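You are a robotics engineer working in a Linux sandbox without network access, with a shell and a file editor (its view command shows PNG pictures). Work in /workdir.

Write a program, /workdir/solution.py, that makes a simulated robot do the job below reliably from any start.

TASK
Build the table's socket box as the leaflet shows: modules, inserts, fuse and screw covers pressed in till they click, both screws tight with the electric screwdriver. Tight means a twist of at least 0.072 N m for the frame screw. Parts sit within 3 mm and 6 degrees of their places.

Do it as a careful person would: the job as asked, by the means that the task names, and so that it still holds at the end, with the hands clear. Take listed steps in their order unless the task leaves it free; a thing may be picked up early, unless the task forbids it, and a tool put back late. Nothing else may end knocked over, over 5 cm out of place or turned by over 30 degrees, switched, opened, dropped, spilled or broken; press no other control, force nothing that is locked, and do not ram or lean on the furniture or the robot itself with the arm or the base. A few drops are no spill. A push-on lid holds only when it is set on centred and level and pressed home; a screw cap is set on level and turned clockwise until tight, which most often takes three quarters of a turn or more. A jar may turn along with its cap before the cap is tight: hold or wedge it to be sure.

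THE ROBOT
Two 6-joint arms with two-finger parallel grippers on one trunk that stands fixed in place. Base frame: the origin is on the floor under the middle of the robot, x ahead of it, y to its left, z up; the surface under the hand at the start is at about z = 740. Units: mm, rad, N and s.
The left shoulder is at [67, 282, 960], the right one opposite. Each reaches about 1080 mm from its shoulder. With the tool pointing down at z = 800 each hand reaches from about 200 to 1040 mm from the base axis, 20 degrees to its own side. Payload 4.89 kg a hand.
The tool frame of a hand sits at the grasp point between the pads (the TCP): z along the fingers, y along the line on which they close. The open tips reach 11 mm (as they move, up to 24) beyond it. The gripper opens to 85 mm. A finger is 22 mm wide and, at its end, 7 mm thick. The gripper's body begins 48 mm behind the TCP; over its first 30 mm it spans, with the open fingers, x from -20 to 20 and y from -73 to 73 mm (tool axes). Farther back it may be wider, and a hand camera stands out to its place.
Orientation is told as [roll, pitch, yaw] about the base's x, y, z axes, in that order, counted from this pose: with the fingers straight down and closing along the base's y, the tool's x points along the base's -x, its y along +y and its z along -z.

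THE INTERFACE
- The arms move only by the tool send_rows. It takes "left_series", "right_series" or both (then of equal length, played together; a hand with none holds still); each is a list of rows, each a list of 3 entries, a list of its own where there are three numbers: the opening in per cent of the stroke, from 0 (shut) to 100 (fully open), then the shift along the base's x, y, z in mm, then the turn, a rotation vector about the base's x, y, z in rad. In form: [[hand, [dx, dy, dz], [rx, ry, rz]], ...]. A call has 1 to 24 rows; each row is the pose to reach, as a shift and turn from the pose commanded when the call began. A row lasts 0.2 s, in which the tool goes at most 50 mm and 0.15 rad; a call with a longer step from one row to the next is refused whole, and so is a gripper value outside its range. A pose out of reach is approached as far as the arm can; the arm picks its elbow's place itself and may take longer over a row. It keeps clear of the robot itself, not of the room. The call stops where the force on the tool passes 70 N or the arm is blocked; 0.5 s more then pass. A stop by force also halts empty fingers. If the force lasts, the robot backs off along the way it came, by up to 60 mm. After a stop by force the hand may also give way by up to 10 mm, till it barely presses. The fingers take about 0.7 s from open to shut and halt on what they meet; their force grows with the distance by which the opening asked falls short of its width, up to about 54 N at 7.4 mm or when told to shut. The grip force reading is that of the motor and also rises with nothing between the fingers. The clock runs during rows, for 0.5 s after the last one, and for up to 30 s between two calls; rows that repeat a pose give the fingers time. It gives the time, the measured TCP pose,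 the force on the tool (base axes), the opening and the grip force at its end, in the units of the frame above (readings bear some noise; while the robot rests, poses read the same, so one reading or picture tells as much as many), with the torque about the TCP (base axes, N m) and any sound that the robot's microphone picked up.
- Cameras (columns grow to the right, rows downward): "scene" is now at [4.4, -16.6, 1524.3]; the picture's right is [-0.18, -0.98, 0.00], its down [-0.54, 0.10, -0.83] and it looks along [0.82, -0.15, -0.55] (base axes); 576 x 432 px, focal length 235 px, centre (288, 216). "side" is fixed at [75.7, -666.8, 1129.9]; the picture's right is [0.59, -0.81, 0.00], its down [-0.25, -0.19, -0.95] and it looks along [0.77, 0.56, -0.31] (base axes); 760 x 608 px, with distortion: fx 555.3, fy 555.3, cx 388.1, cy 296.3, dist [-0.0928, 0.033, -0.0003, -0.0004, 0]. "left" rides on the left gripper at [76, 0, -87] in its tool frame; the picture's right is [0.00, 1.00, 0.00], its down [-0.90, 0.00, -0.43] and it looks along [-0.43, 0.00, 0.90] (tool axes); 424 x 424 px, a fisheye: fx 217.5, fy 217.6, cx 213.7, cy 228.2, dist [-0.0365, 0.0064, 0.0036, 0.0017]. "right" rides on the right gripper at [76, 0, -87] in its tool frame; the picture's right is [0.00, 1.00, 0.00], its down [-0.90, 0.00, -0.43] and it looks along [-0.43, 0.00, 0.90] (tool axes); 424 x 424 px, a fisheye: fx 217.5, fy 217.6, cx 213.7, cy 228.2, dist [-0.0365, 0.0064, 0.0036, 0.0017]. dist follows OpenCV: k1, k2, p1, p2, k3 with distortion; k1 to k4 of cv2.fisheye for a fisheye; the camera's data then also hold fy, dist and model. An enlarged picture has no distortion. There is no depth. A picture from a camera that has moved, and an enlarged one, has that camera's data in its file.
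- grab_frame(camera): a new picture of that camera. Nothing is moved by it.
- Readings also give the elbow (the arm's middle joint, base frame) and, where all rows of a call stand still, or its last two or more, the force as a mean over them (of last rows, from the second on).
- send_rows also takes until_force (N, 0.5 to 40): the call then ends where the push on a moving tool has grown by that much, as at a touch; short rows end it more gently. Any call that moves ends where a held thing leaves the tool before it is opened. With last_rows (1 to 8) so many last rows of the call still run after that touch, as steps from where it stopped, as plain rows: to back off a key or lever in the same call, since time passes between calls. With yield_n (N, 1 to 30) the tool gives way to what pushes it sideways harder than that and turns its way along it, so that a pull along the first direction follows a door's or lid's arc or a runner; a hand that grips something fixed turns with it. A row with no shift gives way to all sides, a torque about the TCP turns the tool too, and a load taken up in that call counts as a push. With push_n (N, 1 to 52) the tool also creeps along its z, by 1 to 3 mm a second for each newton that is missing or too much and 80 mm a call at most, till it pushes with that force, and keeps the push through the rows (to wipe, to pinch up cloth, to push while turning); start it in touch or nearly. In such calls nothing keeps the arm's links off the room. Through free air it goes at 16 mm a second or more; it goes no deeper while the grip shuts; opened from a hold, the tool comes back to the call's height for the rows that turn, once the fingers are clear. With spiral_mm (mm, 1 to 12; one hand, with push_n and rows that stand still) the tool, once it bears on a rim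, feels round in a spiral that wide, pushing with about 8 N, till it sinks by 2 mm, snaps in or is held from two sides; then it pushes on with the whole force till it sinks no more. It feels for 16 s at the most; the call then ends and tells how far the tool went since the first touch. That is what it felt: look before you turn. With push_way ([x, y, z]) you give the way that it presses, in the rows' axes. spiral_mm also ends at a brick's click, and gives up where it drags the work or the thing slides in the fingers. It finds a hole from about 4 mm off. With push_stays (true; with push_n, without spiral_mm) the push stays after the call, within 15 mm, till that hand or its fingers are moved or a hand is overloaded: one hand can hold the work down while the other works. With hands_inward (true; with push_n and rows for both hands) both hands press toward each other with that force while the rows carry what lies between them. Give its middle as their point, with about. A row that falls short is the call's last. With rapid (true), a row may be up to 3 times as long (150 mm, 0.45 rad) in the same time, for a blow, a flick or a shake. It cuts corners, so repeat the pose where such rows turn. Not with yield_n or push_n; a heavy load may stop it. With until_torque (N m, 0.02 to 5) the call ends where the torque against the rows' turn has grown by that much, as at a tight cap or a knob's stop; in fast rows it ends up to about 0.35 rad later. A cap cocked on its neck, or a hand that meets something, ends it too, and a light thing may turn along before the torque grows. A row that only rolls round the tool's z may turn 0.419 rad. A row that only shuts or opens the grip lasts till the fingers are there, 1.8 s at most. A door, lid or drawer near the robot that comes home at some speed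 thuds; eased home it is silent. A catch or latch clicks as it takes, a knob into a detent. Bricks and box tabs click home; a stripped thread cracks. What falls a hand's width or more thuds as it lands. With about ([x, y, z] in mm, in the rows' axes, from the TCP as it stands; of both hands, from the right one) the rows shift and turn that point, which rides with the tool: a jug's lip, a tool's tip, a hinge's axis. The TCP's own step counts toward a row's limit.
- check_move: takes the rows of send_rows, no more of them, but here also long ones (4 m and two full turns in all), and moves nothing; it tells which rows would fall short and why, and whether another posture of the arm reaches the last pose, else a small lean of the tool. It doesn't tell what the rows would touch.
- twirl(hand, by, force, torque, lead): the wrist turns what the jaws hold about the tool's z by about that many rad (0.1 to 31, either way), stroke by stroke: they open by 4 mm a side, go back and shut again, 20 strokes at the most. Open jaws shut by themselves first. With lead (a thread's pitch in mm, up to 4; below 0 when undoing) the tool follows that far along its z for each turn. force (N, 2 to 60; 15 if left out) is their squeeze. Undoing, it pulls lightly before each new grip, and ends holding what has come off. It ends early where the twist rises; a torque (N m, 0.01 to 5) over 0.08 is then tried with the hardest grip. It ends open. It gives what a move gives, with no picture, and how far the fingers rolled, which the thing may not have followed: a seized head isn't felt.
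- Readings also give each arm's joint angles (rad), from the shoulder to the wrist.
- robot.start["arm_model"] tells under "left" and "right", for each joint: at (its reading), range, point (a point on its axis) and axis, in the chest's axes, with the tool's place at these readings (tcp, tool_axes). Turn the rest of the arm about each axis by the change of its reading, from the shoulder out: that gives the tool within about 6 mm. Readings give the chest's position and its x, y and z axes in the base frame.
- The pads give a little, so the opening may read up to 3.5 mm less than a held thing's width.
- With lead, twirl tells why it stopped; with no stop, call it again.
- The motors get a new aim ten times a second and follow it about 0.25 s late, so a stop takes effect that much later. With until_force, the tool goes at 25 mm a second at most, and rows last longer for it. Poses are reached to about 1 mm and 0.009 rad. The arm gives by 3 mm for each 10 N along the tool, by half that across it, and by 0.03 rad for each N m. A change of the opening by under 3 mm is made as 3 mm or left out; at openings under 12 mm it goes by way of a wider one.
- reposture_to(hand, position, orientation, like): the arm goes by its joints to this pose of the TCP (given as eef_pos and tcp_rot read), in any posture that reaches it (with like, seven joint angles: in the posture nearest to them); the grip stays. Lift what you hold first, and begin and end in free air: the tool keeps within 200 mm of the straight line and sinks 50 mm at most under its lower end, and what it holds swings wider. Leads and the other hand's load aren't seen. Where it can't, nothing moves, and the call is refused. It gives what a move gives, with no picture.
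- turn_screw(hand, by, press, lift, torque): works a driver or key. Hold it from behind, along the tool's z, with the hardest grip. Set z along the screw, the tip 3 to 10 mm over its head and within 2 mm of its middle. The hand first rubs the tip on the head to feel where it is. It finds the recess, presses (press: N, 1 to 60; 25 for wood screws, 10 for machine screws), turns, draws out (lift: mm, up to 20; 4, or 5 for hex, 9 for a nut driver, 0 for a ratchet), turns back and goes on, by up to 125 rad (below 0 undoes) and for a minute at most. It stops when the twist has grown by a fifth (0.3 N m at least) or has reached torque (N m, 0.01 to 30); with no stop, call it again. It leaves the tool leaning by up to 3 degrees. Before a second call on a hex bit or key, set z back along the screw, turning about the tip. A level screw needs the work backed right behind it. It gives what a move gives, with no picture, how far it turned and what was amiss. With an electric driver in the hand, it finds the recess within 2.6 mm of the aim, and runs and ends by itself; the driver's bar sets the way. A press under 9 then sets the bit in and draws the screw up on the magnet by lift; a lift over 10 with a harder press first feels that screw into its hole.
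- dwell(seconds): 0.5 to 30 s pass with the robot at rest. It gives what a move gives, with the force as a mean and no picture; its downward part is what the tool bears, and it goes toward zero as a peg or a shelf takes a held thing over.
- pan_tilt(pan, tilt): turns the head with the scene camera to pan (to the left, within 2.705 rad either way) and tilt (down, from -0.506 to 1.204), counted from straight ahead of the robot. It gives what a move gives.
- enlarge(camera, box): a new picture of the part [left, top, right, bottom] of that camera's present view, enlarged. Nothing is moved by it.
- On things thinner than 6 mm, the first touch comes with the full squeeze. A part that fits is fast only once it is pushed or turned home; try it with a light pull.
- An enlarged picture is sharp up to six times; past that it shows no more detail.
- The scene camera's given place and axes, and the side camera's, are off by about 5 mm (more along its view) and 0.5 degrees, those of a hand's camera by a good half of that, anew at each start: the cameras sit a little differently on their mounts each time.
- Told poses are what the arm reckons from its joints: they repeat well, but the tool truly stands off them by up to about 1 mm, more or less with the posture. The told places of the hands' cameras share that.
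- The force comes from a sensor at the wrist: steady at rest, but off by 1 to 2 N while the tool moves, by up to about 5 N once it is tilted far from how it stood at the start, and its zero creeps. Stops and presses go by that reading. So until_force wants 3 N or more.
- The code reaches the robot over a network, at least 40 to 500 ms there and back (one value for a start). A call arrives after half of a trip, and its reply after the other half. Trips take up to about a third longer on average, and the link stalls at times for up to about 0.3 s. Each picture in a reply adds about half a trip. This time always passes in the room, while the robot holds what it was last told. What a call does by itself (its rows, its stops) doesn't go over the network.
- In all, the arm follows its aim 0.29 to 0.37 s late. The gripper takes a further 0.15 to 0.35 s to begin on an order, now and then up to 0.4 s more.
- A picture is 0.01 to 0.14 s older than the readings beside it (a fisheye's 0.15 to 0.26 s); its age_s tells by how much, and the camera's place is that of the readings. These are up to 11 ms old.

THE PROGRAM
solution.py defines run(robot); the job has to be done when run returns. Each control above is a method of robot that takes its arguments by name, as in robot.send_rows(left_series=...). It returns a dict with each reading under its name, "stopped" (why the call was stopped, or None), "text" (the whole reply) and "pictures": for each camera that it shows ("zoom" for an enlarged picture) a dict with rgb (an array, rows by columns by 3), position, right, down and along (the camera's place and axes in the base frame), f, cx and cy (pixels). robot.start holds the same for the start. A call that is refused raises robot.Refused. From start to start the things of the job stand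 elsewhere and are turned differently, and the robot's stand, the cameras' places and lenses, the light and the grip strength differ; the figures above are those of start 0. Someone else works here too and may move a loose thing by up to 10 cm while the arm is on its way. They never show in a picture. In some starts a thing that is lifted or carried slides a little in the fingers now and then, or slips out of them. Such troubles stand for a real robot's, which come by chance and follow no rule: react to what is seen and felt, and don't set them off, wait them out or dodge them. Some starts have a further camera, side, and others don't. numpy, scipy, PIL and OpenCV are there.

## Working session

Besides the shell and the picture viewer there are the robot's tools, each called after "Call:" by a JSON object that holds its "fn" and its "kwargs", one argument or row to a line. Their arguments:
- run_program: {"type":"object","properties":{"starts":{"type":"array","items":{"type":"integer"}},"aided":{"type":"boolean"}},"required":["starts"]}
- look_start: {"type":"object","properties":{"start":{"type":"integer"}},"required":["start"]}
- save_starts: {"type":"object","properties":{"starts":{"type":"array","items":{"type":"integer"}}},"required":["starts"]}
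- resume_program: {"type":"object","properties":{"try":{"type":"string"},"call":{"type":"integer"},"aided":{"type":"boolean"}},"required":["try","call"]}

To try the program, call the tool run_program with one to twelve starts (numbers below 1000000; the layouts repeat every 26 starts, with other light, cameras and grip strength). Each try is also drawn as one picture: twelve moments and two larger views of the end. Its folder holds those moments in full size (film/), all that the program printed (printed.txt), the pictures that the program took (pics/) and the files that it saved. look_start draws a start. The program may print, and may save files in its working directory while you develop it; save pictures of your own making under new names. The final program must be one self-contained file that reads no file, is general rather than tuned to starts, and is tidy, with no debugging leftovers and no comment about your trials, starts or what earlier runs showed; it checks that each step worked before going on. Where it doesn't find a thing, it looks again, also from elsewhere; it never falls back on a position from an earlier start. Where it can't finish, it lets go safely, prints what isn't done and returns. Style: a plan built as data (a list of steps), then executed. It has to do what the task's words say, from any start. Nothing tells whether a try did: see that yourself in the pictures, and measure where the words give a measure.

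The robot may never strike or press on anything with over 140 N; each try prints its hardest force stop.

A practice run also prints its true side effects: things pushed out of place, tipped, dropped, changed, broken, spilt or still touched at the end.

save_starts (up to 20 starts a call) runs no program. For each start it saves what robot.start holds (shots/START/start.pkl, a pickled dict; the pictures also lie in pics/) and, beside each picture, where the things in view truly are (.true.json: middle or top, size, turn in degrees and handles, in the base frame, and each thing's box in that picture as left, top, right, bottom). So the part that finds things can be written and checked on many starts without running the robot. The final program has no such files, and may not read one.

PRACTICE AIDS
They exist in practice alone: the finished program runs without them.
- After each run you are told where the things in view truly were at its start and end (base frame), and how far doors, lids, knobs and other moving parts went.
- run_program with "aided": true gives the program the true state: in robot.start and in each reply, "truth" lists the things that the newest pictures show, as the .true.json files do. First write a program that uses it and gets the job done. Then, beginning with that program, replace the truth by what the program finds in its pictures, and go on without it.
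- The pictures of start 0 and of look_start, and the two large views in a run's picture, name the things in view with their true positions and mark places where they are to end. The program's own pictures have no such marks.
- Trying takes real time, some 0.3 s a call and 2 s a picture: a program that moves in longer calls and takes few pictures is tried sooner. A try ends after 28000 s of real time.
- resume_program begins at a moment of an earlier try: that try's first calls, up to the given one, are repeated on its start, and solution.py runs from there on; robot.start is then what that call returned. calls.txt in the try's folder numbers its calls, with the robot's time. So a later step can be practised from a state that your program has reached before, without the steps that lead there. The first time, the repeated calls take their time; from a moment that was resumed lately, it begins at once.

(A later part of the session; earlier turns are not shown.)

```bash
cd /workdir && cat src/40_vision.py
```

```text
# ----------------------------------------------------------------------------
# Vision: laying shapes over pictures
# ----------------------------------------------------------------------------

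def sample(image, pixels):
    """The image's values at these pixels, which have the form (rows, columns, 2)."""
    return cv2.remap(image, np.float32(pixels), None, cv2.INTER_LINEAR, borderMode=cv2.BORDER_REPLICATE)


# Each colour's range of log brightness, and how far its tint (the logs of red and of blue over green) may lie from
# its track, which leads from glare to deep shade. All in a light that gives the table its usual green and the brightness 1.
TABLE_GREEN = np.array([0.86, 1.0, 0.87])
COLOURS = {
    "table": (-0.9, 0.4, 0.07, [(-0.15, -0.14)]),
    "aluminium": (-0.8, 2.0, 0.08, [(-0.03, 0.0)]),
    "white": (-0.15, 2.0, 0.08, [(-0.01, -0.03)]),
    "grey": (-0.9, 0.15, 0.08, [(-0.03, 0.01)]),
    "black": (-4.0, 0.0, 0.13, [(0.0, 0.01)]),
    "hole": (-5.0, -0.45, 0.5, [(0.0, -0.1)]),
    "steel": (-3.0, 2.0, 0.14, [(-0.08, -0.07)]),
    "beige": (-0.6, 0.7, 0.1, [(0.08, -0.22)]),
    "wood": (-1.1, 0.5, 0.14, [(0.2, -0.42)]),
    "teal": (-1.5, 0.5, 0.15, [(-0.47, 0.0), (-1.7, 0.0)]),
    "green": (-1.9, 0.4, 0.15, [(-0.38, -0.3), (-0.9, -0.66), (-1.6, -1.0)]),
    "blue": (-1.8, 0.5, 0.17, [(-0.2, 0.33), (-0.5, 0.58), (-1.4, 0.85)]),
    "purple": (-1.9, 0.4, 0.17, [(0.11, 0.25), (0.35, 0.68), (0.8, 1.28)]),
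    "yellow": (-1.4, 0.6, 0.17, [(0.07, -0.58), (0.17, -2.0)]),
    "orange": (-1.6, 0.6, 0.2, [(0.35, -0.42), (0.57, -0.6), (0.72, -1.5)]),
    "red": (-1.7, 0.6, 0.2, [(0.55, -0.04), (1.8, -0.18)]),
    "label": (-2.0, 1.0, 0.4, [(0.07, -0.77), (0.26, -2.8)]),
}


def off_track(tints, track):
    """How far each tint lies from the line through the track's points."""
    track = np.float32(track)
    least = np.linalg.norm(tints - track[0], axis=-1)
    for start, way in zip(track, np.diff(track, axis=0)):
        share = np.clip((tints - start) @ way / (way @ way), 0, 1)
        least = np.minimum(least, np.linalg.norm(tints - start - share[..., None] * way, axis=-1))
    return least


def table_colour(rgb, expected):
    """The colour of the table in this picture: that of the pixels with about the expected tint."""
    pixels = cv2.blur(rgb, (3, 3))[::4, ::4].reshape(-1, 3) + 3.0
    tint = np.log(pixels / expected)
    alike = np.linalg.norm(tint - tint.mean(1, keepdims=True), axis=1) < 0.06
    return np.median(pixels[alike], 0) if alike.mean() > 0.1 else expected


def colour_map(picture, name):
    """How well each pixel has this colour, from 0 to 1."""
    if name.startswith("not "):
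        return 1 - colour_map(picture, name[4:])
    cache = picture.cache
    if name == "edge" and name not in cache:
        smooth = cv2.GaussianBlur(np.float32(picture.rgb), (0, 0), 1.8)
        span = np.linalg.norm(cv2.morphologyEx(smooth, cv2.MORPH_GRADIENT, np.ones((9, 9))), axis=2)
        cache[name] = np.clip(span / (smooth.mean(2) + 40) / 0.15 - 0.45, 0, 1)
    if "tint" not in cache:
        even = (cv2.GaussianBlur(np.float32(picture.rgb), (0, 0), 0.8) + 3) * np.float32(
            TABLE_GREEN / table_colour(picture.rgb, picture.table))
        cache["tint"], cache["light"] = np.log(even[..., ::2] / even[..., 1:2]), np.log(even.mean(2))
    if name not in cache:
        (darkest, lightest, tolerance, track), light = COLOURS[name], cache["light"]
        match = np.clip(2 - 1.5 * off_track(cache["tint"], track) / tolerance, 0, 1)
        match *= np.clip(0.5 + 5 * np.minimum(light - darkest, lightest - light), 0, 1)
        if name == "steel":             # it mirrors the table, and shows by its glints and shades
            patchy = np.abs(light - cv2.medianBlur(light, 5)) + np.abs(light - cv2.blur(light, (11, 11)))
            match *= np.clip(cv2.blur(patchy, (3, 3)) / 0.06 - 0.5, 0, 1)
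        cache[name] = np.float16(match)
    return cache[name]


def hand_boxes(opening):
    """The gripper as boxes in the tool frame, for what it hides."""
    half, tip, boxes = opening / 2, tip_length(opening), Boxes.between((-38, -42, -130), (32, 42, -62))
    boxes += Boxes.between((-20, -30, -70), (20, 30, -48))
    for sign in (-1, 1):
        boxes += Boxes.between((-11, sign * (half + 0.3), tip - 38), (11, sign * (half + 7.5), tip - 1))
        boxes += Boxes.between((-8, sign * (half + 7), tip - 38), (8, sign * (half + 13.5), tip - 4))
        boxes += Boxes.between((-19, sign * (half - 1), tip - 56), (19, sign * (half + 30), tip - 38))
        boxes += Boxes.between((-19, sign * (half * 0.4 + 2), -70), (19, sign * (half + 40), tip - 56))
    return boxes


class View:
    """A picture together with what stands in the way in it."""

    def __init__(self, picture, others=Boxes()):
        self.picture = picture
        self.blockers = (others + hand_boxes(picture.opening).moved(picture.tool)).grown(0.5)

    def _shown(self, shape, place, local, normals):
        """Which of these surface points of the placed shape are in sight."""
        points, eye = apply(place, local), self.picture.eye
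        shown = self.picture.inside(self.picture.project(points))
        blockers = self.blockers.near(np.vstack([points[shown], eye]), 0)
        shown[shown] = ~(shape.boxes.grown(-0.2).hide((local + 0.4 * normals)[shown], point_of(inverse(place), eye))
                         | blockers.hide(points[shown], eye))
        return shown

    def outline(self, shape, place):
        """The shape's visible edges: their points, their normals in the picture, their weights."""
        centres, ways, first, second, radius, clear = np.split(shape.edges, (3, 6, 9, 12, 13), 1)
        sight = unit(point_of(inverse(place), self.picture.eye) - centres)
        a, b = (first * sight).sum(1, keepdims=True), (second * sight).sum(1, keepdims=True)
        crease = (a > 0) & (b > 0)
        normals = unit(np.where(crease, first + second, first * abs(b) + second * abs(a)))
        weights = np.where(crease, clear * (np.minimum(a, b) > 0.12), 1.0 * ((a > 0) | (b > 0)))[:, 0]
        keep = (weights > 0.05) & (np.abs((ways * sight).sum(1)) < 0.95)
        local = centres + radius * normals
        keep[keep] = self._shown(shape, place, local[keep], (normals * (1 + radius))[keep])
        points = apply(place, local[keep])
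        along = unit(self.picture.project(points + ways[keep] @ place[:3, :3].T) - self.picture.project(points))
        return points, along[:, ::-1] * (1, -1), weights[keep]

    def spots(self, shape, place):
        """The shape's visible spots of colour."""
        local, normals = shape.spots[:, :3], shape.spots[:, 3:]
        keep = (unit(point_of(inverse(place), self.picture.eye) - local) * normals).sum(1) > 0.3
        keep[keep] = self._shown(shape, place, local[keep], normals[keep])
        return apply(place, local[keep]), shape.colours[keep]

    def tells(self, shape, place):
        """For each of the shape's visible tells, how well it has its colour."""
        eye = point_of(inverse(place), self.picture.eye)
        return [look_up(colour_map(self.picture, colour)[None], 0, self.picture.project(point_of(place, point)))
                for point, normal, colour in shape.tells
                if unit(eye - point) @ normal > 0.25 and self._shown(shape, place, point[None], normal[None])[0]]

    def edge_offsets(self, pixels, across, reach):
        """How far along `across` the nearest good edge lies from each pixel, and how clear it is."""
        if "smooth" not in self.picture.cache:
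            self.picture.cache["smooth"] = cv2.GaussianBlur(np.float32(self.picture.rgb), (0, 0), 0.7)
        offsets = np.arange(-math.ceil(reach) - 2, math.ceil(reach) + 2.1, 0.5)
        lines = pixels[:, None] + offsets[:, None] * across[:, None]
        along = (across[:, ::-1] * (1, -1))[:, None]
        profile = sum(sample(self.picture.cache["smooth"], lines + k * along) for k in (-2, 0, 2)) / 3
        slope = np.linalg.norm(profile[:, 4:] - profile[:, :-4], axis=2)
        contrast = slope / (profile[:, 2:-2].mean(2) + 40)
        offsets = offsets[2:-2]
        peak = np.zeros(slope.shape, bool)
        peak[:, 1:-1] = (slope[:, 1:-1] >= slope[:, :-2]) & (slope[:, 1:-1] > slope[:, 2:])
        clarity = peak * contrast ** 2 / (contrast ** 2 + 0.09 ** 2)
        best = (clarity * contrast ** 0.3 * np.exp(-(offsets / reach) ** 2))[:, 1:-1].argmax(1) + 1
        rows = np.arange(len(pixels))
        before, top, after = (slope[rows, best + k] for k in (-1, 0, 1))
        fraction = np.clip(0.5 * (after - before) / np.maximum(2 * top - before - after, 1e-6), -1, 1)
        return offsets[best] + 0.5 * fraction, clarity[rows, best]


def firmness(axis, slide, spin, lift, lean):
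    """Weights for a thing that lies against a plane: it may slide and spin in it, but hardly leave it."""
    normal = np.outer(axis, axis)
    weights = np.zeros((6, 6))
    weights[:3, :3] = normal / lift ** 2 + (np.eye(3) - normal) / slide ** 2
    weights[3:, 3:] = normal / spin ** 2 + (np.eye(3) - normal) / lean ** 2
    return weights


def fit(sights, guess, prior, reaches=(6, 4, 3, 2, 2), expected=None):
    """Moves a shape from the guess till its edges lie on those of the pictures.

    sights: pairs of a view and the shape that it shows. Gives the pose and the share of the
    edges that were found.
    """
    place, support, pivot = guess, 0.0, None
    expected = guess if expected is None else expected
    for reach in reaches:
        outlines = [(view, *view.outline(shape, place)) for view, shape in sights]
        outlines = [outline for outline in outlines if len(outline[1]) > 5]
        if not outlines:
            return guess, 0.0
        if pivot is None:
            pivot = point_of(inverse(place), np.vstack([outline[1] for outline in outlines]).mean(0))
        middle, rows = point_of(place, pivot), []
        for view, points, across, weights in outlines:
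            picture = view.picture
            pixels = picture.project(points)
            offsets, clarity = view.edge_offsets(pixels, across, reach)
            slopes = np.stack([((picture.project(points + 0.01 * e) - pixels) * across).sum(1) / 0.01
                               for e in (X, Y, Z)], 1)
            noise = math.hypot(0.4, 0.05 * picture.scale(middle))
            rows.append(np.column_stack([slopes, np.cross(points - middle, slopes), offsets]) / noise)
            rows[-1] = np.column_stack([rows[-1], weights, clarity])
        rows = np.vstack(rows)
        jacobian, offsets, weights, clarity = rows[:, :6], rows[:, 6], rows[:, 7], rows[:, 8]
        astray = np.concatenate([point_of(expected, pivot) - middle,
                                 turn_vector(expected[:3, :3] @ place[:3, :3].T)])
        twist = np.zeros(6)
        for width in (2.0 * reach, 1.2 * reach, 0.7 * reach, 0.7 * reach):
            trust = weights * clarity / (1 + ((offsets - jacobian @ twist) / width) ** 2) ** 2
            weighted = jacobian.T * trust * min(1, 60 / weights.sum())
            twist = np.linalg.solve(weighted @ jacobian + prior, weighted @ offsets + prior @ astray)
        place = twisted(place, twist, middle)
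        support = np.average(clarity / (1 + ((offsets - jacobian @ twist) / 3) ** 4), weights=weights)
    return place, support


def edge_maps(picture, spread):
    """For eight directions, how clear an edge runs within `spread` pixels of each pixel."""
    if ("edges", spread) not in picture.cache:
        smooth = cv2.GaussianBlur(np.float32(picture.rgb), (0, 0), 0.8)
        slopes = np.stack([cv2.Sobel(smooth, -1, *order) / 4 for order in ((1, 0), (0, 1))], -1)
        energy = (slopes ** 2).sum(-1)
        main = np.take_along_axis(slopes, energy.argmax(2)[..., None, None], 2)[:, :, 0]
        contrast = energy.sum(2) / (smooth.mean(2) + 40) ** 2
        angle, maps = np.arctan2(main[..., 1], main[..., 0]), []
        for k in range(8):
            clarity = contrast / (contrast + 0.14 ** 2) * np.cos(angle - np.float32(k * math.pi / 8)) ** 6
            clarity = cv2.dilate(clarity, np.ones((spread // 2 * 2 + 1,) * 2))
            maps.append(cv2.GaussianBlur(clarity, (0, 0), 0.3 + 0.35 * spread))
        picture.cache["edges", spread] = np.float16(maps)
    return picture.cache["edges", spread]


def look_up(maps, layers, pixels):
    columns, rows = np.moveaxis(np.rint(pixels).astype(int), -1, 0)
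    return maps[layers, rows.clip(0, maps.shape[1] - 1), columns.clip(0, maps.shape[2] - 1)].astype(np.float32)


def search(sights, places, shifts, step):
    """Tries every one of the places with every shift, and gives the pose that matches best."""
    best, most = places[0], -1.0
    for place in places:
        edges, colours = [np.zeros((len(shifts), 0))], [np.zeros((len(shifts), 0))]
        for view, shape in sights:
            picture = view.picture
            points, across, weights = view.outline(shape, place)
            if len(points) > 5:
                few = np.flatnonzero(weights > 0.5)[::len(points) // 150 + 1]
                layers = np.rint(np.arctan2(across[few, 1], across[few, 0]) * 8 / math.pi).astype(int) % 8
                spread = min((1, 2, 4, 8), key=lambda n: abs(n - step * picture.scale(points.mean(0))))
                pixels = picture.project(points[few] + shifts[:, None])
                edges.append(look_up(edge_maps(picture, spread), layers, pixels))
            points, names = view.spots(shape, place)
            for name in set(names):
                pixels = picture.project(points[names == name][::len(points) // 80 + 1] + shifts[:, None])
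                colours.append(look_up(colour_map(picture, name)[None], 0, pixels))
        scores = sum(found.sum(1) / (found.shape[1] + 2) for found in map(np.hstack, (edges, colours)))
        if scores.max() > most:
            best, most = shifted(place, shifts[scores.argmax()]), scores.max()
    return best


def grid(axes, reach, step):
    """Shifts along these axes, up to `reach` either way."""
    steps = np.linspace(-reach, reach, 2 * math.ceil(reach / step) + 1)
    return np.array(list(itertools.product(steps, repeat=len(axes)))) @ np.array(axes)


def colour_share(sights, place, only=None):
    """The share of the shape's visible spots (or of those of one colour) that look as they should."""
    found = [np.zeros(0)]
    for view, shape in sights:
        points, names = view.spots(shape, place)
        for name in set(names) & {only} if only else set(names):
            pixels = view.picture.project(points[names == name])
            found.append(look_up(colour_map(view.picture, name)[None], 0, pixels))
    found = np.concatenate(found)
    return found.sum() / (len(found) + 0.5)


def locate(shape, guess, views, reach, swing, axis=Z, lift=1.0, lean=0.005):
    """Finds a shape that may be `reach` mm and `swing` rad from the guess, square to the axis.

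    Gives its pose, and a score from 0 to 1 for how well the pictures bear it out.
    """
    sights = [(view, shape) for view in views]
    points = np.vstack([view.outline(shape, guess)[0] for view in views] + [np.zeros((0, 3))])
    if len(points) < 10:
        return guess, 0.0
    middle = points.mean(0)
    size = np.linalg.norm(np.cross(points - middle, axis), axis=1).mean() * 1.3
    finest = 1.5 / max(view.picture.scale(middle) for view in views)
    first = unit(np.cross(axis, guess[:3, np.abs(axis @ guess[:3, :3]).argmin()]))
    place, step = guess, max(reach / 8, finest, size * swing / 40)
    while True:
        angles = grid([[1]], min(swing, math.pi), 1.5 * step / size)
        places = [twisted(place, np.concatenate([np.zeros(3), angle * axis]), middle) for angle in angles]
        place = search(sights, places, grid([first, np.cross(axis, first)], reach, step), step)
        if step < 2.5 * finest:
            break
        reach, swing, step = 1.5 * step, min(swing, 2 * step / size), max(step / 3, finest)
    place, support = fit(sights, place, firmness(axis, 3.0, 3.0 / size, min(lift, shape.size / 80), min(lean, 0.6 / shape.size)))
    glare = 0.4 if finest < 0.5 else 0.0        # from close by, glare may wash out a thing's colour
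    return place, math.sqrt(support * max(colour_share(sights, place), glare))


def settle(shape, place, level, views):
    """The best pose of a long shape that lies near this height; its edges fit nearly as well a little nearer or farther off."""
    sights, prior = [(view, shape) for view in views], firmness(Z, 3, 0.05, 1, 0.6 / shape.size)
    sight = unit(sum((view.outline(shape, place)[0] - view.picture.eye).sum(0) for view in views))
    fits = [fit(sights, shifted(place, step * sight), prior, expected=pose([*place[:2, 3], level], place[:3, :3]))
            for step in (0, -2.5, 2.5)]
    best, support = max(fits[1:], key=lambda found: found[1])
    return best if support > fits[0][1] + 0.02 else fits[0][0]


def recognise(kind, shape, guesses, views, reach, before, trust=0.0):
    """Tells which way round a thing lies, near one of the guesses; the first counts `trust` more.

    Gives its pose, its score, and how sure that way is: by its lead over the next best, and by its tells.
    Of ways that look the same, the one that is nearest to its pose `before` is taken.
    """
    def apart(a, b):
        return min(gap(twin, b)[1] for twin in a @ alike)

    laden = len(shape.edges) > len(kind.shape.edges)
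    ways, alike = [], kind.alike()[:1 if laden else None]
    for guess in guesses:
        found, _ = locate(shape, guess, views, reach, kind.swing(guess))
        for quarter in range(4):
            place = twisted(found, quarter * math.pi / 2 * np.eye(6)[5], point_of(found, shape.middle))
            if all(apart(place, other) > 0.3 for *_, other in ways):
                place, _ = locate(shape, place, views, 2, 0.02)
                fits = [(view, *locate(shape, place, [view], 1.5, 0.01)) for view in views]
                score = np.mean([score for _, _, score in fits if score] or 0)
                tells = [match - 0.5 for view, seen, _ in fits for match in view.tells(kind.shape, seen)]
                weight = 20 * score + 7 * sum(tells) / (len(tells) + 2) - 0.2 * apart(place, before)
                ways.append((weight + trust * (guess is guesses[0]), score, 10 * np.mean(tells or 1), place))
    ways.sort(key=lambda way: -way[0])
    if DEBUG: print([(round(w, 1), round(s, 2), round(math.degrees(apart(p, DEBUG[0])))) for w, s, _, p in ways[:4]])  # dev
    weight, score, telling, place = ways[0]
    twins = place @ alike[:None if kind.symmetry else 1]
    return min(twins, key=lambda twin: gap(twin, before)[1]), score, min(weight - (ways + [(0,)])[1][0], telling)


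def locate_held(shape, guess, views):
    """Finds a shape between the fingers, where it may have slid or swung; gives its pose and support.

    The pictures tell little along their line of sight, so slides across it, down and out of the hand are tried first.
    """
    def merit(found):
        place, support = found
        return (support + 0.6 * colour_share(sights, place) + 0.25 * np.mean(views[-1].tells(shape, place) or 0.7)
                - 0.035 * np.linalg.norm((place - guess)[:3, 3] * (1, 1, 0.6)) - 0.5 * gap(place, guess)[1])

    sights, picture = [(view, shape) for view in views], views[-1].picture
    closing, sight, slack = picture.tool[:3, 1], picture.place[:3, 2], max(1, gap(picture.tool, guess)[0] / 40)
    snug = firmness(closing, 0.1, 0.001, 0.1, 0.001) / slack ** 2
    fits = [fit(sights, guess, snug)]
    if fits[0][1] < 0.78 or gap(fits[0][0], guess)[0] > 1:
        for way, least, most in ((unit(np.cross(closing, sight)), -7, 7), (-Z, 1, 12), (picture.tool[:3, 2], 1, 12)):
            fits.append(fit(sights, search(sights, [guess], np.arange(least, most, 0.3)[:, None] * way, 0.3), snug))
    if max(support for _, support in fits) < 0.7:
        swung, _ = locate(shape, guess, views, 9, min(0.35, 25 / shape.size), closing, 0.1, 0.001)
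        fits.append(fit(sights, shifted(swung, (guess - swung)[:3, 3] @ sight * sight * (shape.size < 40)), snug))
    return max(fits, key=merit)


def locate_in(pictures, others, shape, guess, swing):
    """Locates a shape in those of the pictures that show most of it."""
    views = [View(picture, others) for picture in pictures]
    shown = np.array([len(view.outline(shape, guess)[0]) for view in views])
    order = [k for k in np.argsort(-shown)[:2 if shape.size < 150 else 6] if shown[k] > 0.3 * shown.max()]
    return locate(shape, guess, [views[k] for k in order], min(4 + shape.size / 9, 16), swing)


class TopView:
    """The table as seen from above, put together from several pictures."""
    CELL = 2.0
    ORIGIN, CELLS = np.array([480.0, -760.0]), (380, 760)

    def __init__(self, pictures, known):
        self.pictures, self.known = pictures, known
        self.clear = [self._clear(picture) for picture in pictures]
        self.bare = self.colour("table", TABLE) > 0.5
        _, patches = cv2.connectedComponents(cv2.morphologyEx(np.uint8(self.bare), cv2.MORPH_OPEN, np.ones((11, 11))))
        largest = np.bincount(patches.ravel(), patches.ravel() > 0).argmax()
        self.on_table = cv2.fillConvexPoly(np.zeros(self.CELLS, np.uint8),
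                                           cv2.convexHull(cv2.findNonZero(np.uint8(patches == largest))), 1)

    def inland(self, points):
        """How far these points lie from the table's edge."""
        depth = cv2.distanceTransform(np.pad(self.on_table[1:-1, 1:-1], 1), cv2.DIST_L2, 3) * self.CELL
        return look_up(depth[None], 0, ((points[..., :2] - self.ORIGIN) / self.CELL)[..., ::-1])

    def _clear(self, picture):
        """The pixels that show neither the hand nor a thing that is known already."""
        clear = np.ones(picture.rgb.shape[:2], np.float32)
        for corners in (self.known.grown(2) + hand_boxes(picture.opening).moved(picture.tool)).corners():
            if ((corners - picture.eye) @ picture.place[:3, 2]).min() > 5:
                cv2.fillConvexPoly(clear, cv2.convexHull(np.int32(picture.project(corners))), 0)
        return clear

    def colour(self, name, level):
        """For each cell, how well it has this colour in the pictures that show it."""
        to_base = np.array([[0, self.CELL, self.ORIGIN[0]], [self.CELL, 0, self.ORIGIN[1]], [0, 0, level]])
        total = np.zeros(self.CELLS + (2,), np.float32)
        for picture, clear in zip(self.pictures, self.clear):
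            lens = np.array([[picture.f, 0, picture.centre[0]], [0, picture.f, picture.centre[1]], Z])
            warp = lens @ picture.place[:3, :3].T @ (to_base - np.outer(picture.eye, Z))
            layers = cv2.GaussianBlur(np.dstack([colour_map(picture, name) * clear, clear]), (0, 0),
                                      0.4 * self.CELL * picture.f / (picture.eye[2] - level))
            ahead = warp[2, 0] * np.arange(self.CELLS[1]) + warp[2, 1] * np.arange(self.CELLS[0])[:, None]
            total += (ahead + warp[2, 2] > 0)[..., None] * cv2.warpPerspective(
                layers, warp, self.CELLS[::-1], flags=cv2.INTER_LINEAR | cv2.WARP_INVERSE_MAP)
        return total[..., 0] / np.maximum(total[..., 1], 0.5)

    def candidates(self, kind, shape, rest, count):
        """The poses at which the table shows a patch of the shape's main colour and its form, and how well."""
        points, normals, height = shape.spots[:, :3], shape.spots[:, 3:], kind.height(rest)
        shown = (normals @ rest[2] > 0.3) & ~shape.boxes.grown(-0.2).hide(points + 0.4 * normals, 1e5 * rest[2])
        name = Counter(shape.colours[shown]).most_common(1)[0][0]
        spots = points[shown & (shape.colours == name)] @ rest.T
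        colour = self.colour(name, TABLE + height + spots[:, 2].mean())
        size, moat = np.linalg.norm(spots[:, :2], axis=1).max(), 2 + 2 * shape.spacing + 0.3 * height
        half = math.ceil((size + moat + 8) / self.CELL)
        best, headings = np.zeros(self.CELLS, np.float32), np.zeros(self.CELLS)
        for angle in np.arange(0, math.tau, min(8 / size, 0.5)):
            inner = np.zeros((2 * half + 1,) * 2, np.float32)
            np.add.at(inner, tuple(np.int32(np.rint((spots @ turn(angle * Z).T)[:, :2] / self.CELL) + half).T), 1)
            away = cv2.distanceTransform(np.uint8(inner == 0), cv2.DIST_L2, 3) * self.CELL
            outer = (away > moat) & (away < moat + 8)
            match = cv2.filter2D(colour, -1, inner / inner.sum() - 0.7 * outer / outer.sum(),
                                 borderType=cv2.BORDER_CONSTANT)
            headings[match > best] = angle
            best = np.maximum(best, match)
        if height < 6:      # what is so low has bare table all round it
            ring = cv2.circle(np.zeros((17, 17), np.float32), (8, 8), 8, 1)
            best *= cv2.filter2D(np.float32(self.bare), -1, ring / ring.sum())
        best *= cv2.erode(self.on_table, np.ones((5, 25)), borderValue=0) | (size > 100)
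        for _ in range(count):
            cell = np.unravel_index(best.argmax(), best.shape)
            if best[cell] < 0.15:
                return
            spot = [*(self.ORIGIN + self.CELL * np.array(cell)), TABLE + height]
            yield pose(spot, turn(headings[cell] * Z) @ rest), best[cell]
            cv2.circle(best, (int(cell[1]), int(cell[0])), int(min(size, 30) / self.CELL + 4), 0, -1)

    def find(self, kind, shape, rests):
        """The best match for this shape in the pictures: its pose and its score."""
        best, most = (None, 0.0), 0.0
        for found, match in self.candidates(kind, shape, kind.rests[0], 3):
            for guess in kind.laid(found, rests) if match > most else ():
                place, score = locate_in(self.pictures, self.known, shape, guess, kind.swing(guess))
                if score * match > most and score > kind.seen:
                    best, most = (place, score), score * match
        return best


def calibrate(arm):
    """Finds where the hand's camera truly sits, by the open fingers in its picture."""
    picture = arm.photo(point_of(arm.tool, (0, 0, 0)), 62)
    mount = picture.place = inverse(picture.tool) @ picture.place
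    view = View(picture)
    view.blockers = Boxes()
    sights = [(view, finger_shape())]
    fingers = search(sights, [pose()], grid([X, Y, Z], 10, 0.9), 0.9)
    fingers, support = fit(sights, fingers, firmness(Z, 3, 0.004, 3, 0.004), expected=pose())
    if support > 0.8:
        arm.camera_fix = inverse(arm.mount) @ inverse(fingers) @ mount
    return support > 0.8
```

```bash
cd /workdir && cat src/35_parts.py
```

```text
# ----------------------------------------------------------------------------
# The parts. Each stands in its own frame as it does in the finished box:
# x to the right as seen from the FRONT label, z up, the origin in its middle
# ----------------------------------------------------------------------------

BAYS = 49.0 * (np.arange(6) - 2.5)
SCREW_X, POCKET_X, FUSE_X, SLOT_X = 155.0, 10.5, 11.0, 173.5
SCREW_TOP = 9.5     # how high the top of a screw's head is over its middle
THREAD = 4.2        # how far a screw goes down as it is tightened
RECESS = 2.8        # how deep the driver's bit goes into that
CATCH = 3.55        # a loose insert stands higher than this over its own pocket, and lower over another
DECALS = {"blue": (3.7, 4.4), "yellow": (3.7, 4.4), "purple": (2.2, 3.0), "green": (2.7, 2.7)}     # a point on each outline
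LEFT_INSERTS = {"grey carrier": "blue insert", "beige carrier": "purple insert"}


def housing_shape():
    end = np.array([(179, -28), (179, -10.5), (173.5, -10.5), (173.5, -15.5), (164.5, -15.5),
                    (164.5, 15.5), (173.5, 15.5), (173.5, 10.5), (179, 10.5), (179, 28)])
    outline = np.vstack([end, -end])
    shape = Shape(2.0).solid((-179, -28, -20), (179, 28, -12))
    for a, b, normal in shape.sides(outline, 20):
        shape.edge(a, b, Z, normal, inset=0.3)
    shape.walls(rectangle(179, 28), -20, 20, None).face(outline, 20, "aluminium")
    for x in BAYS:
        shape.mark(rectangle(23, 23, x), 20, "aluminium", hole=True)
    for x in BAYS[1:] - 24.5:
        shape.solid((x - 1.5, -28, -20), (x + 1.5, 28, 20))
    for sign in (-1, 1):
        shape.mark(circle(2.7, sign * SCREW_X), 20, hole=True)
        shape.solid((-179, sign * 23, -20), (179, sign * 28, 20))
        shape.solid((sign * 145.5, -28, -20), (sign * 179, 28, 20))
    for x in (-139, -145, -133, -87, -81, -75):
        shape.tell((x, -28, 2.5), -Y, "label").tell((-x, 28, 2.5), Y, "not label")
    return shape


def frame_shape():
    shape = Shape(2.0).prism(rectangle(179, 28), -5.5, 5.5, "black", 0.6)
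    window = rectangle(146.5, 23.4)
    shape.mark(window, 5.5, hole=True).rim(window, -5.5, -1, -1)
    for sign in (-1, 1):
        shape.mark(circle(3.25, sign * SCREW_X), 5.5, hole=True)
        shape.solid((-179, sign * 23.4, -5.5), (179, sign * 28, 5.5))
        shape.solid((sign * 146.5, -28, -5.5), (sign * 179, 28, 5.5))
        for x in np.linspace(-140, 140, 40):
            shape.spot((x, sign * 25.6, 5.5), Z, "black")
    return shape


def module_shape(colour):
    shape, top, foot = Shape(2.0), rectangle(22.5, 22.5), rectangle(22.2, 22.2)
    shape.rim(top, 22, rounding=0.3).face(top, 22, colour).walls(top, -6.5, 22, colour, 0.3)
    shape.rim(foot, -22, -1, 1, 1.8).face(foot, -22, colour, -1).walls(foot, -22, -6.5, colour, 1.8)
    return shape.solid((-22.2, -22.2, -22), (22.2, 22.2, 6)).solid((-22.5, -22.5, -6.5), (22.5, 22.5, 22))


def switch_shape():
    shape = module_shape("black").mark(rectangle(7, 13, -10.3), 25, "red")
    for x, y in rectangle(4, 9, -10.3):
        shape.tell((x, y, 25), Z, "red").tell((-x, y, 22), Z, "not red")
    return shape.mark(circle(6.5, FUSE_X), 22, hole=True).solid((-17.3, -13, 22), (-3.3, 13, 25))


def mains_shape():
    shape = module_shape("white").mark(circle(19.5), 22, "white", hole=True)
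    shape.boxes = Boxes.between((-22.2, -22.2, -22), (22.2, 22.2, 6.5))
    for angle in np.arange(4) * math.pi / 2:
        shape.solid((19.5, -22.5, -6.5), (22.5, 22.5, 22), turn(angle * Z))
        shape.solid((19.5, -8, 6.5), (23.5, 8, 22), turn((angle + math.pi / 4) * Z))
        shape.tell(9.5 * heading(angle) + 6.5 * Z, Z, "white" if angle % math.pi else "hole")
    for x, y in circle(19.5)[1::3]:
        shape.tell((x, y, 22), Z, "edge")
    return shape


def charger_shape():
    shape = module_shape("teal")
    for y in (-7.7, 7.7):
        shape.mark(rectangle(8, 3, 0, y), 22, "not teal").tell((y, 0, 22), Z, "teal")
        for x in (-4, 0, 4):
            shape.tell((x, y, 22), Z, "not teal")
    return shape


def carrier_shape(colour):
    shape = module_shape(colour)
    for x in (-POCKET_X, POCKET_X):
        shape.mark(rectangle(7.95, 8.95, x), 22, "hole", hole=True)
        for point in ((x, 8.95, 22), (x, -8.95, 22), (1.757 * x, 4, 22), (1.757 * x, -4, 22)):
            shape.tell(point, Z, "edge")
    return shape


def tee_shape(colour):
    half = np.array([(-8.5, -15), (-0.5, -15), (-0.5, -10), (8.5, -10)])
    shape = Shape(1.2).prism(np.vstack([half, half[::-1] * (1, -1)]), -13, 13, colour, 1.0)
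    return shape.solid((-8.5, -15, -13), (-0.5, 15, 13)).solid((-0.5, -10, -13), (8.5, 10, 13))


def inlet_shape():
    shape = tee_shape("black")
    for z in (2.4, 3.4, 4.4):
        shape.tell((8.5, 0, z), X, "edge").tell((8.5, 0, -z), X, "not edge")
    return shape


def insert_shape(colour):
    shape = Shape(1.2).block(7.5, 8.5, -13, 13, colour, 1.3).blank(rectangle(6, 7), 13)
    for (x, y), corner in zip(rectangle(*DECALS[colour]), rectangle(5.5, 6.3)):
        shape.tell((x, y, 13), Z, "edge").tell((x, y, -13), -Z, "not edge").spot((*corner, 13), Z, colour)
    return shape


def fuse_shape():
    shape = Shape(1.2).turned([(2.7, -12), (4.7, -12), (6, -10.2), (6, 13), (5, 14), (0, 14)], "orange")
    shape.turned([(0, -14), (1.7, -14), (2.7, -13), (2.7, -12)], "steel")
    for x, y in rectangle(0.8, 0.8):
        shape.tell((x, y, 14), Z, "orange").tell((x, y, -14), -Z, "not orange")
    return shape


def screw_shape():
    profile = [(0, -10), (1.6, -10), (2.4, -9), (2.4, 5.8), (4.5, 5.8), (4.5, 8.5), (3.5, 9.5), (0, 9.5)]
    return Shape(0.8).turned(profile, "steel")


def cover_shape():
    return Shape(0.8).turned([(0, -5), (8, -5), (8, 3.5), (4.8, 4.9), (0, 5.5)], "white")


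def finger_shape():
    """The two pads of the open gripper, in the tool frame."""
    shape, tip = Shape(1.0), tip_length(STROKE)
    for sign in (-1, 1):
        inner, strip, outer = (sign * (STROKE / 2 + y) for y in (0.44, 2.03, 7.1))
        root = tip - 37.03
        shape.edge((-PAD_HALF, inner, root), (-PAD_HALF, inner, tip - 7), -X, -sign * Y)
        for y in (strip, outer):
            shape.edge((PAD_HALF, y, root), (PAD_HALF, y, tip - 7), X, X)
        shape.edge((PAD_HALF, strip, root), (PAD_HALF, outer, root), X, X, inset=0.5)
        shape.edge((PAD_HALF, inner, tip), (PAD_HALF, outer, tip), X, Z, 4.03, crease=0, inset=0.8)
    return shape


def leaflet_shape():
    """The lower part of the leaning leaflet; x runs along its foot."""
    back = turn(-0.44 * X)
    sheet = Shape(8.0).edge((-210, 0, 0), (210, 0, 0), -Y, -Y)
    for x in (-210, 210):
        sheet.edge((x, 0, 0), (x, 0, 100), -Y, -Y)
    for x, z in itertools.product(np.linspace(-200, 200, 25), (6, 20, 35)):
        sheet.spot((x, 0, z), -Y, "white")
    shape = Shape(8.0).add(sheet, pose(axes=back)).solid((-212, 0, 29), (212, 60, 297), back)
    return shape.solid((-212, 2, 0), (212, 200, 4)).solid((-212, 12, 0), (212, 200, 25))


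def block_shape():
    shape = Shape(3.0).block(57, 17.5, -7.5, 7.5, "wood")
    for x, radius in ((-41.3, 2.7), (0, 2.7), (41.3, 6.3)):
        shape.mark(circle(radius, x), 7.5, hole=True)
    return shape


def stand_shape():
    return Shape(3.0).block(52.5, 35, -35, 35, "wood", 0.3).mark(circle(5.3), 35, hole=True)


BIT = 112.5      # how far the tip of the driver's bit lies under its body


def driver_shape():
    """The electric screwdriver, from the tip of its bit; the red end of its bar points along -y."""
    shape = Shape(2.0).block(20.9, 20.9, BIT, BIT + 108, "orange", 5.7)
    shape.turned([(3, BIT - 25), (6.3, BIT - 25), (14.4, BIT - 16.5), (14.4, BIT)], "black")
    shape.turned([(3, 7.5), (3, BIT - 25)], "steel").solid((-0.5, -0.5, 0), (0.5, 0.5, 7.5))
    return shape.add(Shape(1.5).block(4, 10, BIT - 13.7, BIT - 5.3, "red", 0.6), pose([0, -21, 0]))


@dataclass
class Hold:
    """Two faces to grip: how far apart, where (a box between them), and how much of them (mm2)."""
    closing: np.ndarray
    width: float
    low: tuple
    high: tuple
    area: float
    cost: float = 0.0


UPRIGHT, ON_ITS_BACK, ON_ITS_SIDE = np.eye(3), turn(math.pi / 2 * Y), turn(math.pi / 2 * X)
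END_FOR_END, SCREW_REST = turn(math.pi * X), turn(math.radians(81) * Y)
ANY_SIDE = (UPRIGHT, ON_ITS_BACK, ON_ITS_SIDE, END_FOR_END, ON_ITS_BACK.T, ON_ITS_SIDE.T)


@dataclass(eq=False)
class Kind:
    """One kind of part."""
    shape: Shape
    symmetry: int = 1           # how many turns about its z leave it the same; 0 if it is round
    holds: tuple = ()
    rests: tuple = (UPRIGHT,)   # the ways in which it may lie: first the usual one, then the steadiest
    sink: float = 0.0           # how far it goes down from the rim of its place till it is home
    guided: float = 0.0         # how far of that the fingers must take it
    sure: float = 0.0           # and how far it must have gone, for it to be in and not on the rim
    springs: bool = False       # whether it may spring off if it is let go before it has clicked
    tops: tuple = ()            # the points at which it is pressed home
    pressing: float = 0.0       # the opening of the fingers that press it
    clicks: bool = True
    seen: float = 0.5           # the least score of a picture that shows it
    told: float = 0.45          # the least match of its tells when it is the right way round

    def height(self, axes):
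        """How high its origin is above the table when it rests with these axes."""
        edges = self.shape.edges
        rounded = edges[:, :3] @ axes[2] - edges[:, 12] * np.linalg.norm(np.cross(edges[:, 3:6], axes[2]), axis=1)
        return -min(rounded.min(), (self.shape.boxes.corners() @ axes[2]).min())

    def rested(self, place):
        """The pose nearest to this one in which it lies still on the table."""
        ups = np.vstack([rest[2] @ self.alike()[:, :3, :3] for rest in self.rests]) @ place[:3, :3].T
        up = ups[ups[:, 2].argmax()]
        axes = turn(unit(np.cross(up, Z)) * math.acos(min(up[2], 1))) @ place[:3, :3]
        return pose([*place[:2, 3], TABLE + self.height(axes)], axes)

    def laid(self, place, rests):
        """Poses in which it lies on the table at this spot, in these ways; the first is nearest to the one given."""
        place, middle = self.rested(place), point_of(place, self.shape.middle)
        others = [self.rested(pose(middle - rest @ self.shape.middle, rest)) for rest in rests
                  if (self.alike()[:, :3, :3] @ rest[2] @ place[2, :3]).max() < 0.98]
        return [place, *others]

    def swing(self, place):
        """By how much its heading may have been mistaken."""
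        if self.symmetry == 0 and abs(place[2, 2]) > 0.9:
            return 0.0
        return math.pi if self.shape.size < 150 else 16 / self.shape.size

    def alike(self):
        """The turns that leave it the same."""
        count = self.symmetry or 24
        return pose(axes=turn(np.arange(count)[:, None] * math.tau / count * Z))


def module(shape, symmetry=2, top=22.0, pressing=0.0):
    holds = (Hold(Y, 45, (-22, 0, -6), (22, 0, 22), 280), Hold(X, 45, (0, -22, -6), (0, 22, 22), 280),
             Hold(Y, 44, (-20, 0, -20), (20, 0, 6), 280, 0.2), Hold(X, 44, (0, -20, -20), (0, 20, 6), 280, 0.2))
    return Kind(shape, symmetry, holds, ANY_SIDE[:8 - 2 * symmetry],
                sink=32, guided=16, sure=9, tops=(top * Z,), pressing=pressing)


def tee(shape):
    holds = (Hold(X, 17, (0, -9, -12), (0, 9, 12), 170), Hold(Y, 30, (-8, 0, -12), (-1, 0, 12), 80, 0.1),
             Hold(Y, 20, (1, 0, -12), (8, 0, 12), 80, 0.2), Hold(Z, 26, (-8, -9, 0), (8, 9, 0), 170, 0.1))
    rests = (UPRIGHT, ON_ITS_BACK.T, ON_ITS_BACK, ON_ITS_SIDE, ON_ITS_SIDE @ turn(-0.507 * Z))
    if shape.tells:     # without them, it is the same either way up
        rests += tuple(rest @ END_FOR_END for rest in (UPRIGHT, *rests[3:]))
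    return Kind(shape, 1, holds, rests, sink=26, guided=10, sure=4.5, tops=(13 * Z,), clicks=False)


def insert(colour):
    holds = (Hold(Y, 17, (-7, 0, -12), (7, 0, 12), 130), Hold(X, 15, (0, -8, -12), (0, 8, 12), 140),
             Hold(Z, 26, (-7, -8, 0), (7, 8, 0), 150))
    return Kind(insert_shape(colour), 2, holds, (ON_ITS_BACK, UPRIGHT, ON_ITS_SIDE, END_FOR_END),
                sink=23, guided=9, sure=4, tops=(13 * Z,), told=0.12)


KINDS = {
    "leaflet": Kind(leaflet_shape()),
    "stand": Kind(stand_shape(), 2),
    "block": Kind(block_shape()),
    "driver": Kind(driver_shape(), 1, (Hold(X, 42, (0, -15, BIT + 62), (0, 15, BIT + 102), 600),),
                   sink=65.5, guided=65.5, sure=58),
    "housing": Kind(housing_shape(), 1,
                    (Hold(Y, 56, (-11, 0, -18), (11, 0, 20), 550), Hold(X, 3, (0, -12, -5), (0, 12, 20), 300, 0.5))),
    "frame": Kind(frame_shape(), 2, (Hold(Y, 56, (44, 0, -5), (66, 0, 5), 200),
                                     *(Hold(Y, 4.6, (44, y, -5), (66, y, 5), 200) for y in (-25.7, 25.7))),
                  sink=12, guided=12, sure=5.7, tops=((-168, 0, 5.5), (168, 0, 5.5)), clicks=False),
    "switch": module(switch_shape(), 1, pressing=32),
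    "mains": module(mains_shape(), top=6.5),
    "charger": module(charger_shape()),
    "grey carrier": module(carrier_shape("grey")),
    "beige carrier": module(carrier_shape("beige")),
    "inlet": tee(inlet_shape()),
    "grommet": tee(tee_shape("red")),
    "fuse": Kind(fuse_shape(), 0, (Hold(Y, 12, (0, 0, -10), (0, 0, 13), 11),), (ON_ITS_BACK, END_FOR_END),
                 sink=22, guided=8, sure=3.3, tops=(14 * Z,)),
    "cover": Kind(cover_shape(), 0, (Hold(Y, 16, (-1, 0, -4), (1, 0, 3), 18),), (UPRIGHT, ON_ITS_BACK, END_FOR_END),
                  sink=3.7, guided=3.7, sure=0.7, springs=True, tops=(5.5 * Z,)),
    "screw": Kind(screw_shape(), 0, (Hold(Y, 9, (-1.5, 0, 5.5), (1.5, 0, 8.5), 16),), (SCREW_REST, END_FOR_END),
                  sink=11.6, guided=4, sure=3, seen=0.4),
    **{f"{colour} insert": insert(colour) for colour in DECALS},
}
```

```bash
cd /workdir && cat dev/lib.py | head -60; cat runs/068_start63/pics/617_zoom.json; ls runs/069_start63/ck* | tr '\n' ' '; grep -v '^      ' runs/069_start63/trace.txt | tail -32
```

```text
import glob,pickle,sys,json,os,time
exec('\n'.join(open(f).read() for f in sorted(glob.glob('/workdir/src/*.py'))))
np.set_printoptions(suppress=True,precision=2,linewidth=170)
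def pic(d): return Picture(d['rgb'],d['place'],d['f'],d['centre'],d['tool'],d['opening'])
def load(folder):
    d=pickle.load(open(folder+'/data.pkl','rb'))
    return [pic(p) for p in d['survey']],{s:[pic(p) for p in v] for s,v in d['fingers'].items()}
def sheet(ims,cols,out='/workdir/pics/m.png',size=None,rot=False,labels=None):
    ims=[np.ascontiguousarray(i[::-1,::-1] if rot else i) for i in ims]
    if size: ims=[cv2.resize(i,(size,int(size*i.shape[0]/i.shape[1])),interpolation=cv2.INTER_AREA if size<i.shape[1] else cv2.INTER_CUBIC) for i in ims]
    H=max(i.shape[0] for i in ims);W=max(i.shape[1] for i in ims)
    M=np.zeros(((len(ims)+cols-1)//cols*H,cols*W,3),np.uint8)
    for k,im in enumerate(ims):
        if labels: im=im.copy(); cv2.putText(im,str(labels[k]),(3,12),0,0.4,(255,255,0),1)
        M[k//cols*H:k//cols*H+im.shape[0],k%cols*W:k%cols*W+im.shape[1]]=im
    cv2.imwrite(out,M[:,:,::-1])
def truths(s):
    T={}
    for f in glob.glob(f'/workdir/shots/{s}/pics/*.true.json'):
        for t in json.load(open(f))['things']: T[(t['name'],tuple(t['centre']))]=t
    return list(T.values())
def draw(view,shape,place,im=None,k=2,col=(255,255,0),gamma=1):
    if im is None: im=cv2.resize((255*(view.picture.rgb/255.)**gamma).astype('u1'),None,fx=k,fy=k,interpolation=cv2.INTER_CUBIC)
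    pts,ac,w=view.outline(shape,place)
    for p,ww in zip(view.picture.project(pts),w):
        cv2.circle(im,tuple(np.round(((p+.5)*k-.5)*8).astype(int)),6,col if ww>0.5 else (0,255,255),-1,cv2.LINE_AA,3)
    return im
NAMES={'socket':'housing','power':'inlet','cable':'grommet','trim':'frame','switch':'switch','mains':'mains','charger':'charger','grey':'grey carrier','beige':'beige carrier','blue':'blue insert','yellow':'yellow insert','purple':'purple insert','green':'green insert','fuse':'fuse','frame':'screw','screw':'cover'}
def true_pose(t):
    name=NAMES[t['name'].split()[0]]; k=KINDS[name]; yaw=math.radians(t['yaw'])+(math.pi if t['tilt']>45 else 0)
    R=turn(yaw*Z)@k.rests[0]
    return name,pose([*t['centre'][:2],TABLE+k.height(k.rests[0])],R)
def fix_of(p):
    q=Picture(p.rgb,inverse(p.tool)@p.place,p.f,p.centre,pose(),p.opening)
    v=View(q); v.blockers=Boxes(); S=[(v,finger_shape())]
    g=search(S,[pose()],grid([X,Y,Z],9,0.9),0.9)
    g,sup=fit(S,g,firmness(Z,3,0.004,3,0.004),expected=pose())
    return inverse(q.place)@inverse(g)@q.place,sup
def survey_of(s):
    f=f'/workdir/dev/survey{s}.pkl'
    if not os.path.exists(f):
        S,F=load(f'/workdir/runs/013_start{s}')
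        for i,side in enumerate(SIDES):
            fix,sup=fix_of(F[side][0]); print(s,side,fix[:3,3],round(sup,2))
            for p in S[6*i:6*i+6]: p.place=p.place@fix
        pickle.dump([dict(rgb=p.rgb,place=p.place,f=p.f,centre=p.centre,tool=p.tool,opening=p.opening) for p in S],open(f,'wb'))
    S=[pic(d) for d in pickle.load(open(f,'rb'))]
    for i in (0,6):
        w=np.median(np.vstack([p.rgb[120:300:4,120:300:4].reshape(-1,3) for p in S[i:i+6]]),0)+3
        for p in S[i:i+6]: p.table=w
    return S
def closeups(folder):
    places,out=pickle.load(open(folder+'/data.pkl','rb'))
    return places,[(n,side,Picture(**d)) for n,side,d in out]
def kind_of(n): return KINDS[n.rstrip(' 12')]
def others_of(places,*names): return sum((kind_of(n).shape.boxes.moved(P) for n,P in places.items() if n not in names and P is not None),Boxes())
def replay(run,n):
    d=pickle.load(open((glob.glob(f'/workdir/runs/{run}') or glob.glob(f'/workdir/runs/{run}*'))[-1]+f'/d{n:03d}.pkl','rb'))
    v=View(Picture(**d['picture'])); v.blockers=Boxes(*d['blockers']); s=Shape(1); s.edges,s.spots,s.colours,s.boxes=d['edges'].astype(float),d['spots'].astype(float),d['colours'],Boxes(*d['boxes'])
    return v,s,d['guess'],d['place'],d['label']
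{"position": [825.0, -80.5, 904.0], "right": [-0.9992, 0.0408, -0.0014], "down": [0.0362, 0.9009, 0.4326], "along": [0.019, 0.4322, -0.9016], "f": 356.9, "cx": 218.9, "cy": 133.0, "age_s": 0.227}runs/069_start63/ck125.pkl runs/069_start63/ck150.pkl runs/069_start63/ck177.pkl runs/069_start63/ck201.pkl runs/069_start63/ck288.pkl runs/069_start63/ck34.pkl runs/069_start63/ck378.pkl runs/069_start63/ck411.pkl runs/069_start63/ck438.pkl runs/069_start63/ck467.pkl runs/069_start63/ck495.pkl runs/069_start63/ck526.pkl runs/069_start63/ck573.pkl runs/069_start63/ck65.pkl runs/069_start63/ck96.pkl ck 495 13 fit in the green insert
  #81 inspect green insert 0.88 lead 5.0 [ 1.2 -0.1 -0.9] true-est [-0.4  0.2  0.4] tilt 90/90
green insert: r w17 60>-30 c2.5
  #82 confirm green insert 0.88 [-0.3 -0.2 -0.4]
  take: touched -0.9 floor 0.3 force [-0.  1.  3.]
  take: width 17.2 force [-1.  1.  3.] seat [-0.1 -1.1 -0.7]
  #83 held 0.82 [ 0.2 -0.5  0.2] 0.0 true-est [ 0.1 -0.1  1.6] tilt 2/0
  #84 confirm housing 0.78 [-1.1 -0.1 -1.7]
  base 0.83 [0. 0. 0.]
  line up [-2.12  0.36 -1.13] 0.008
  #85 held 0.80 [ 0.1  0.  -0. ] 0.0 true-est [0.  0.  1.5] tilt 2/0
  #86 confirm housing 0.79 [ 0.4 -0.  -1.5]
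  base 0.82 [-0.1 -0.   0. ]
  line up [-0.15  0.37 -0.09] 0.007
  in: touched False sunk 11.1 of 10.9 force [0. 0. 0.] 
  press right lean 0: first 1.0, at 20 N -0.4 [-5. -1. 21.] heard: snap
ck 526 14 fit in the frame
  #87 inspect frame 0.88 lead 10.0 [ 0.9 -0.4 -1.2] true-est [ 0.7 -0.1  0.7] tilt 0/0
frame: r w56 0>0 c0.7
  #88 confirm frame 0.86 [-0.2 -0.1 -1.3]
  take: touched -1.2 floor 2.6 force [0. 1. 1.]
  take: width 56.0 force [-1.  1.  0.] seat [ 0.6 -0.8  0.1]
  #89 held 0.79 [ 1.  -0.  -1.8] 0.0 true-est [0.6 0.9 1.2] tilt 1/0
  #90 confirm housing 0.83 [-0.3 -0.4 -1.4]
  line up [-0.02  0.81 -1.75] 0.003
  #91 held 0.78 [-0.1  0.  -0.1] 0.0 true-est [1.1 0.7 0.5] tilt 1/0
  #92 confirm housing 0.84 [-0.3  0.  -1.2]
  line up [ 0.14 -0.38 -0.13] 0.003
  in: touched False sunk 11.0 of 11.4 force [-0.  1. -1.] 
  press left lean 0: first 0.4, at 20 N 0.3 [-6.  1. 20.] 
  press right lean 0: first -0.4, at 20 N -0.5 [-6. -1. 21.] 
ck 573 end
```

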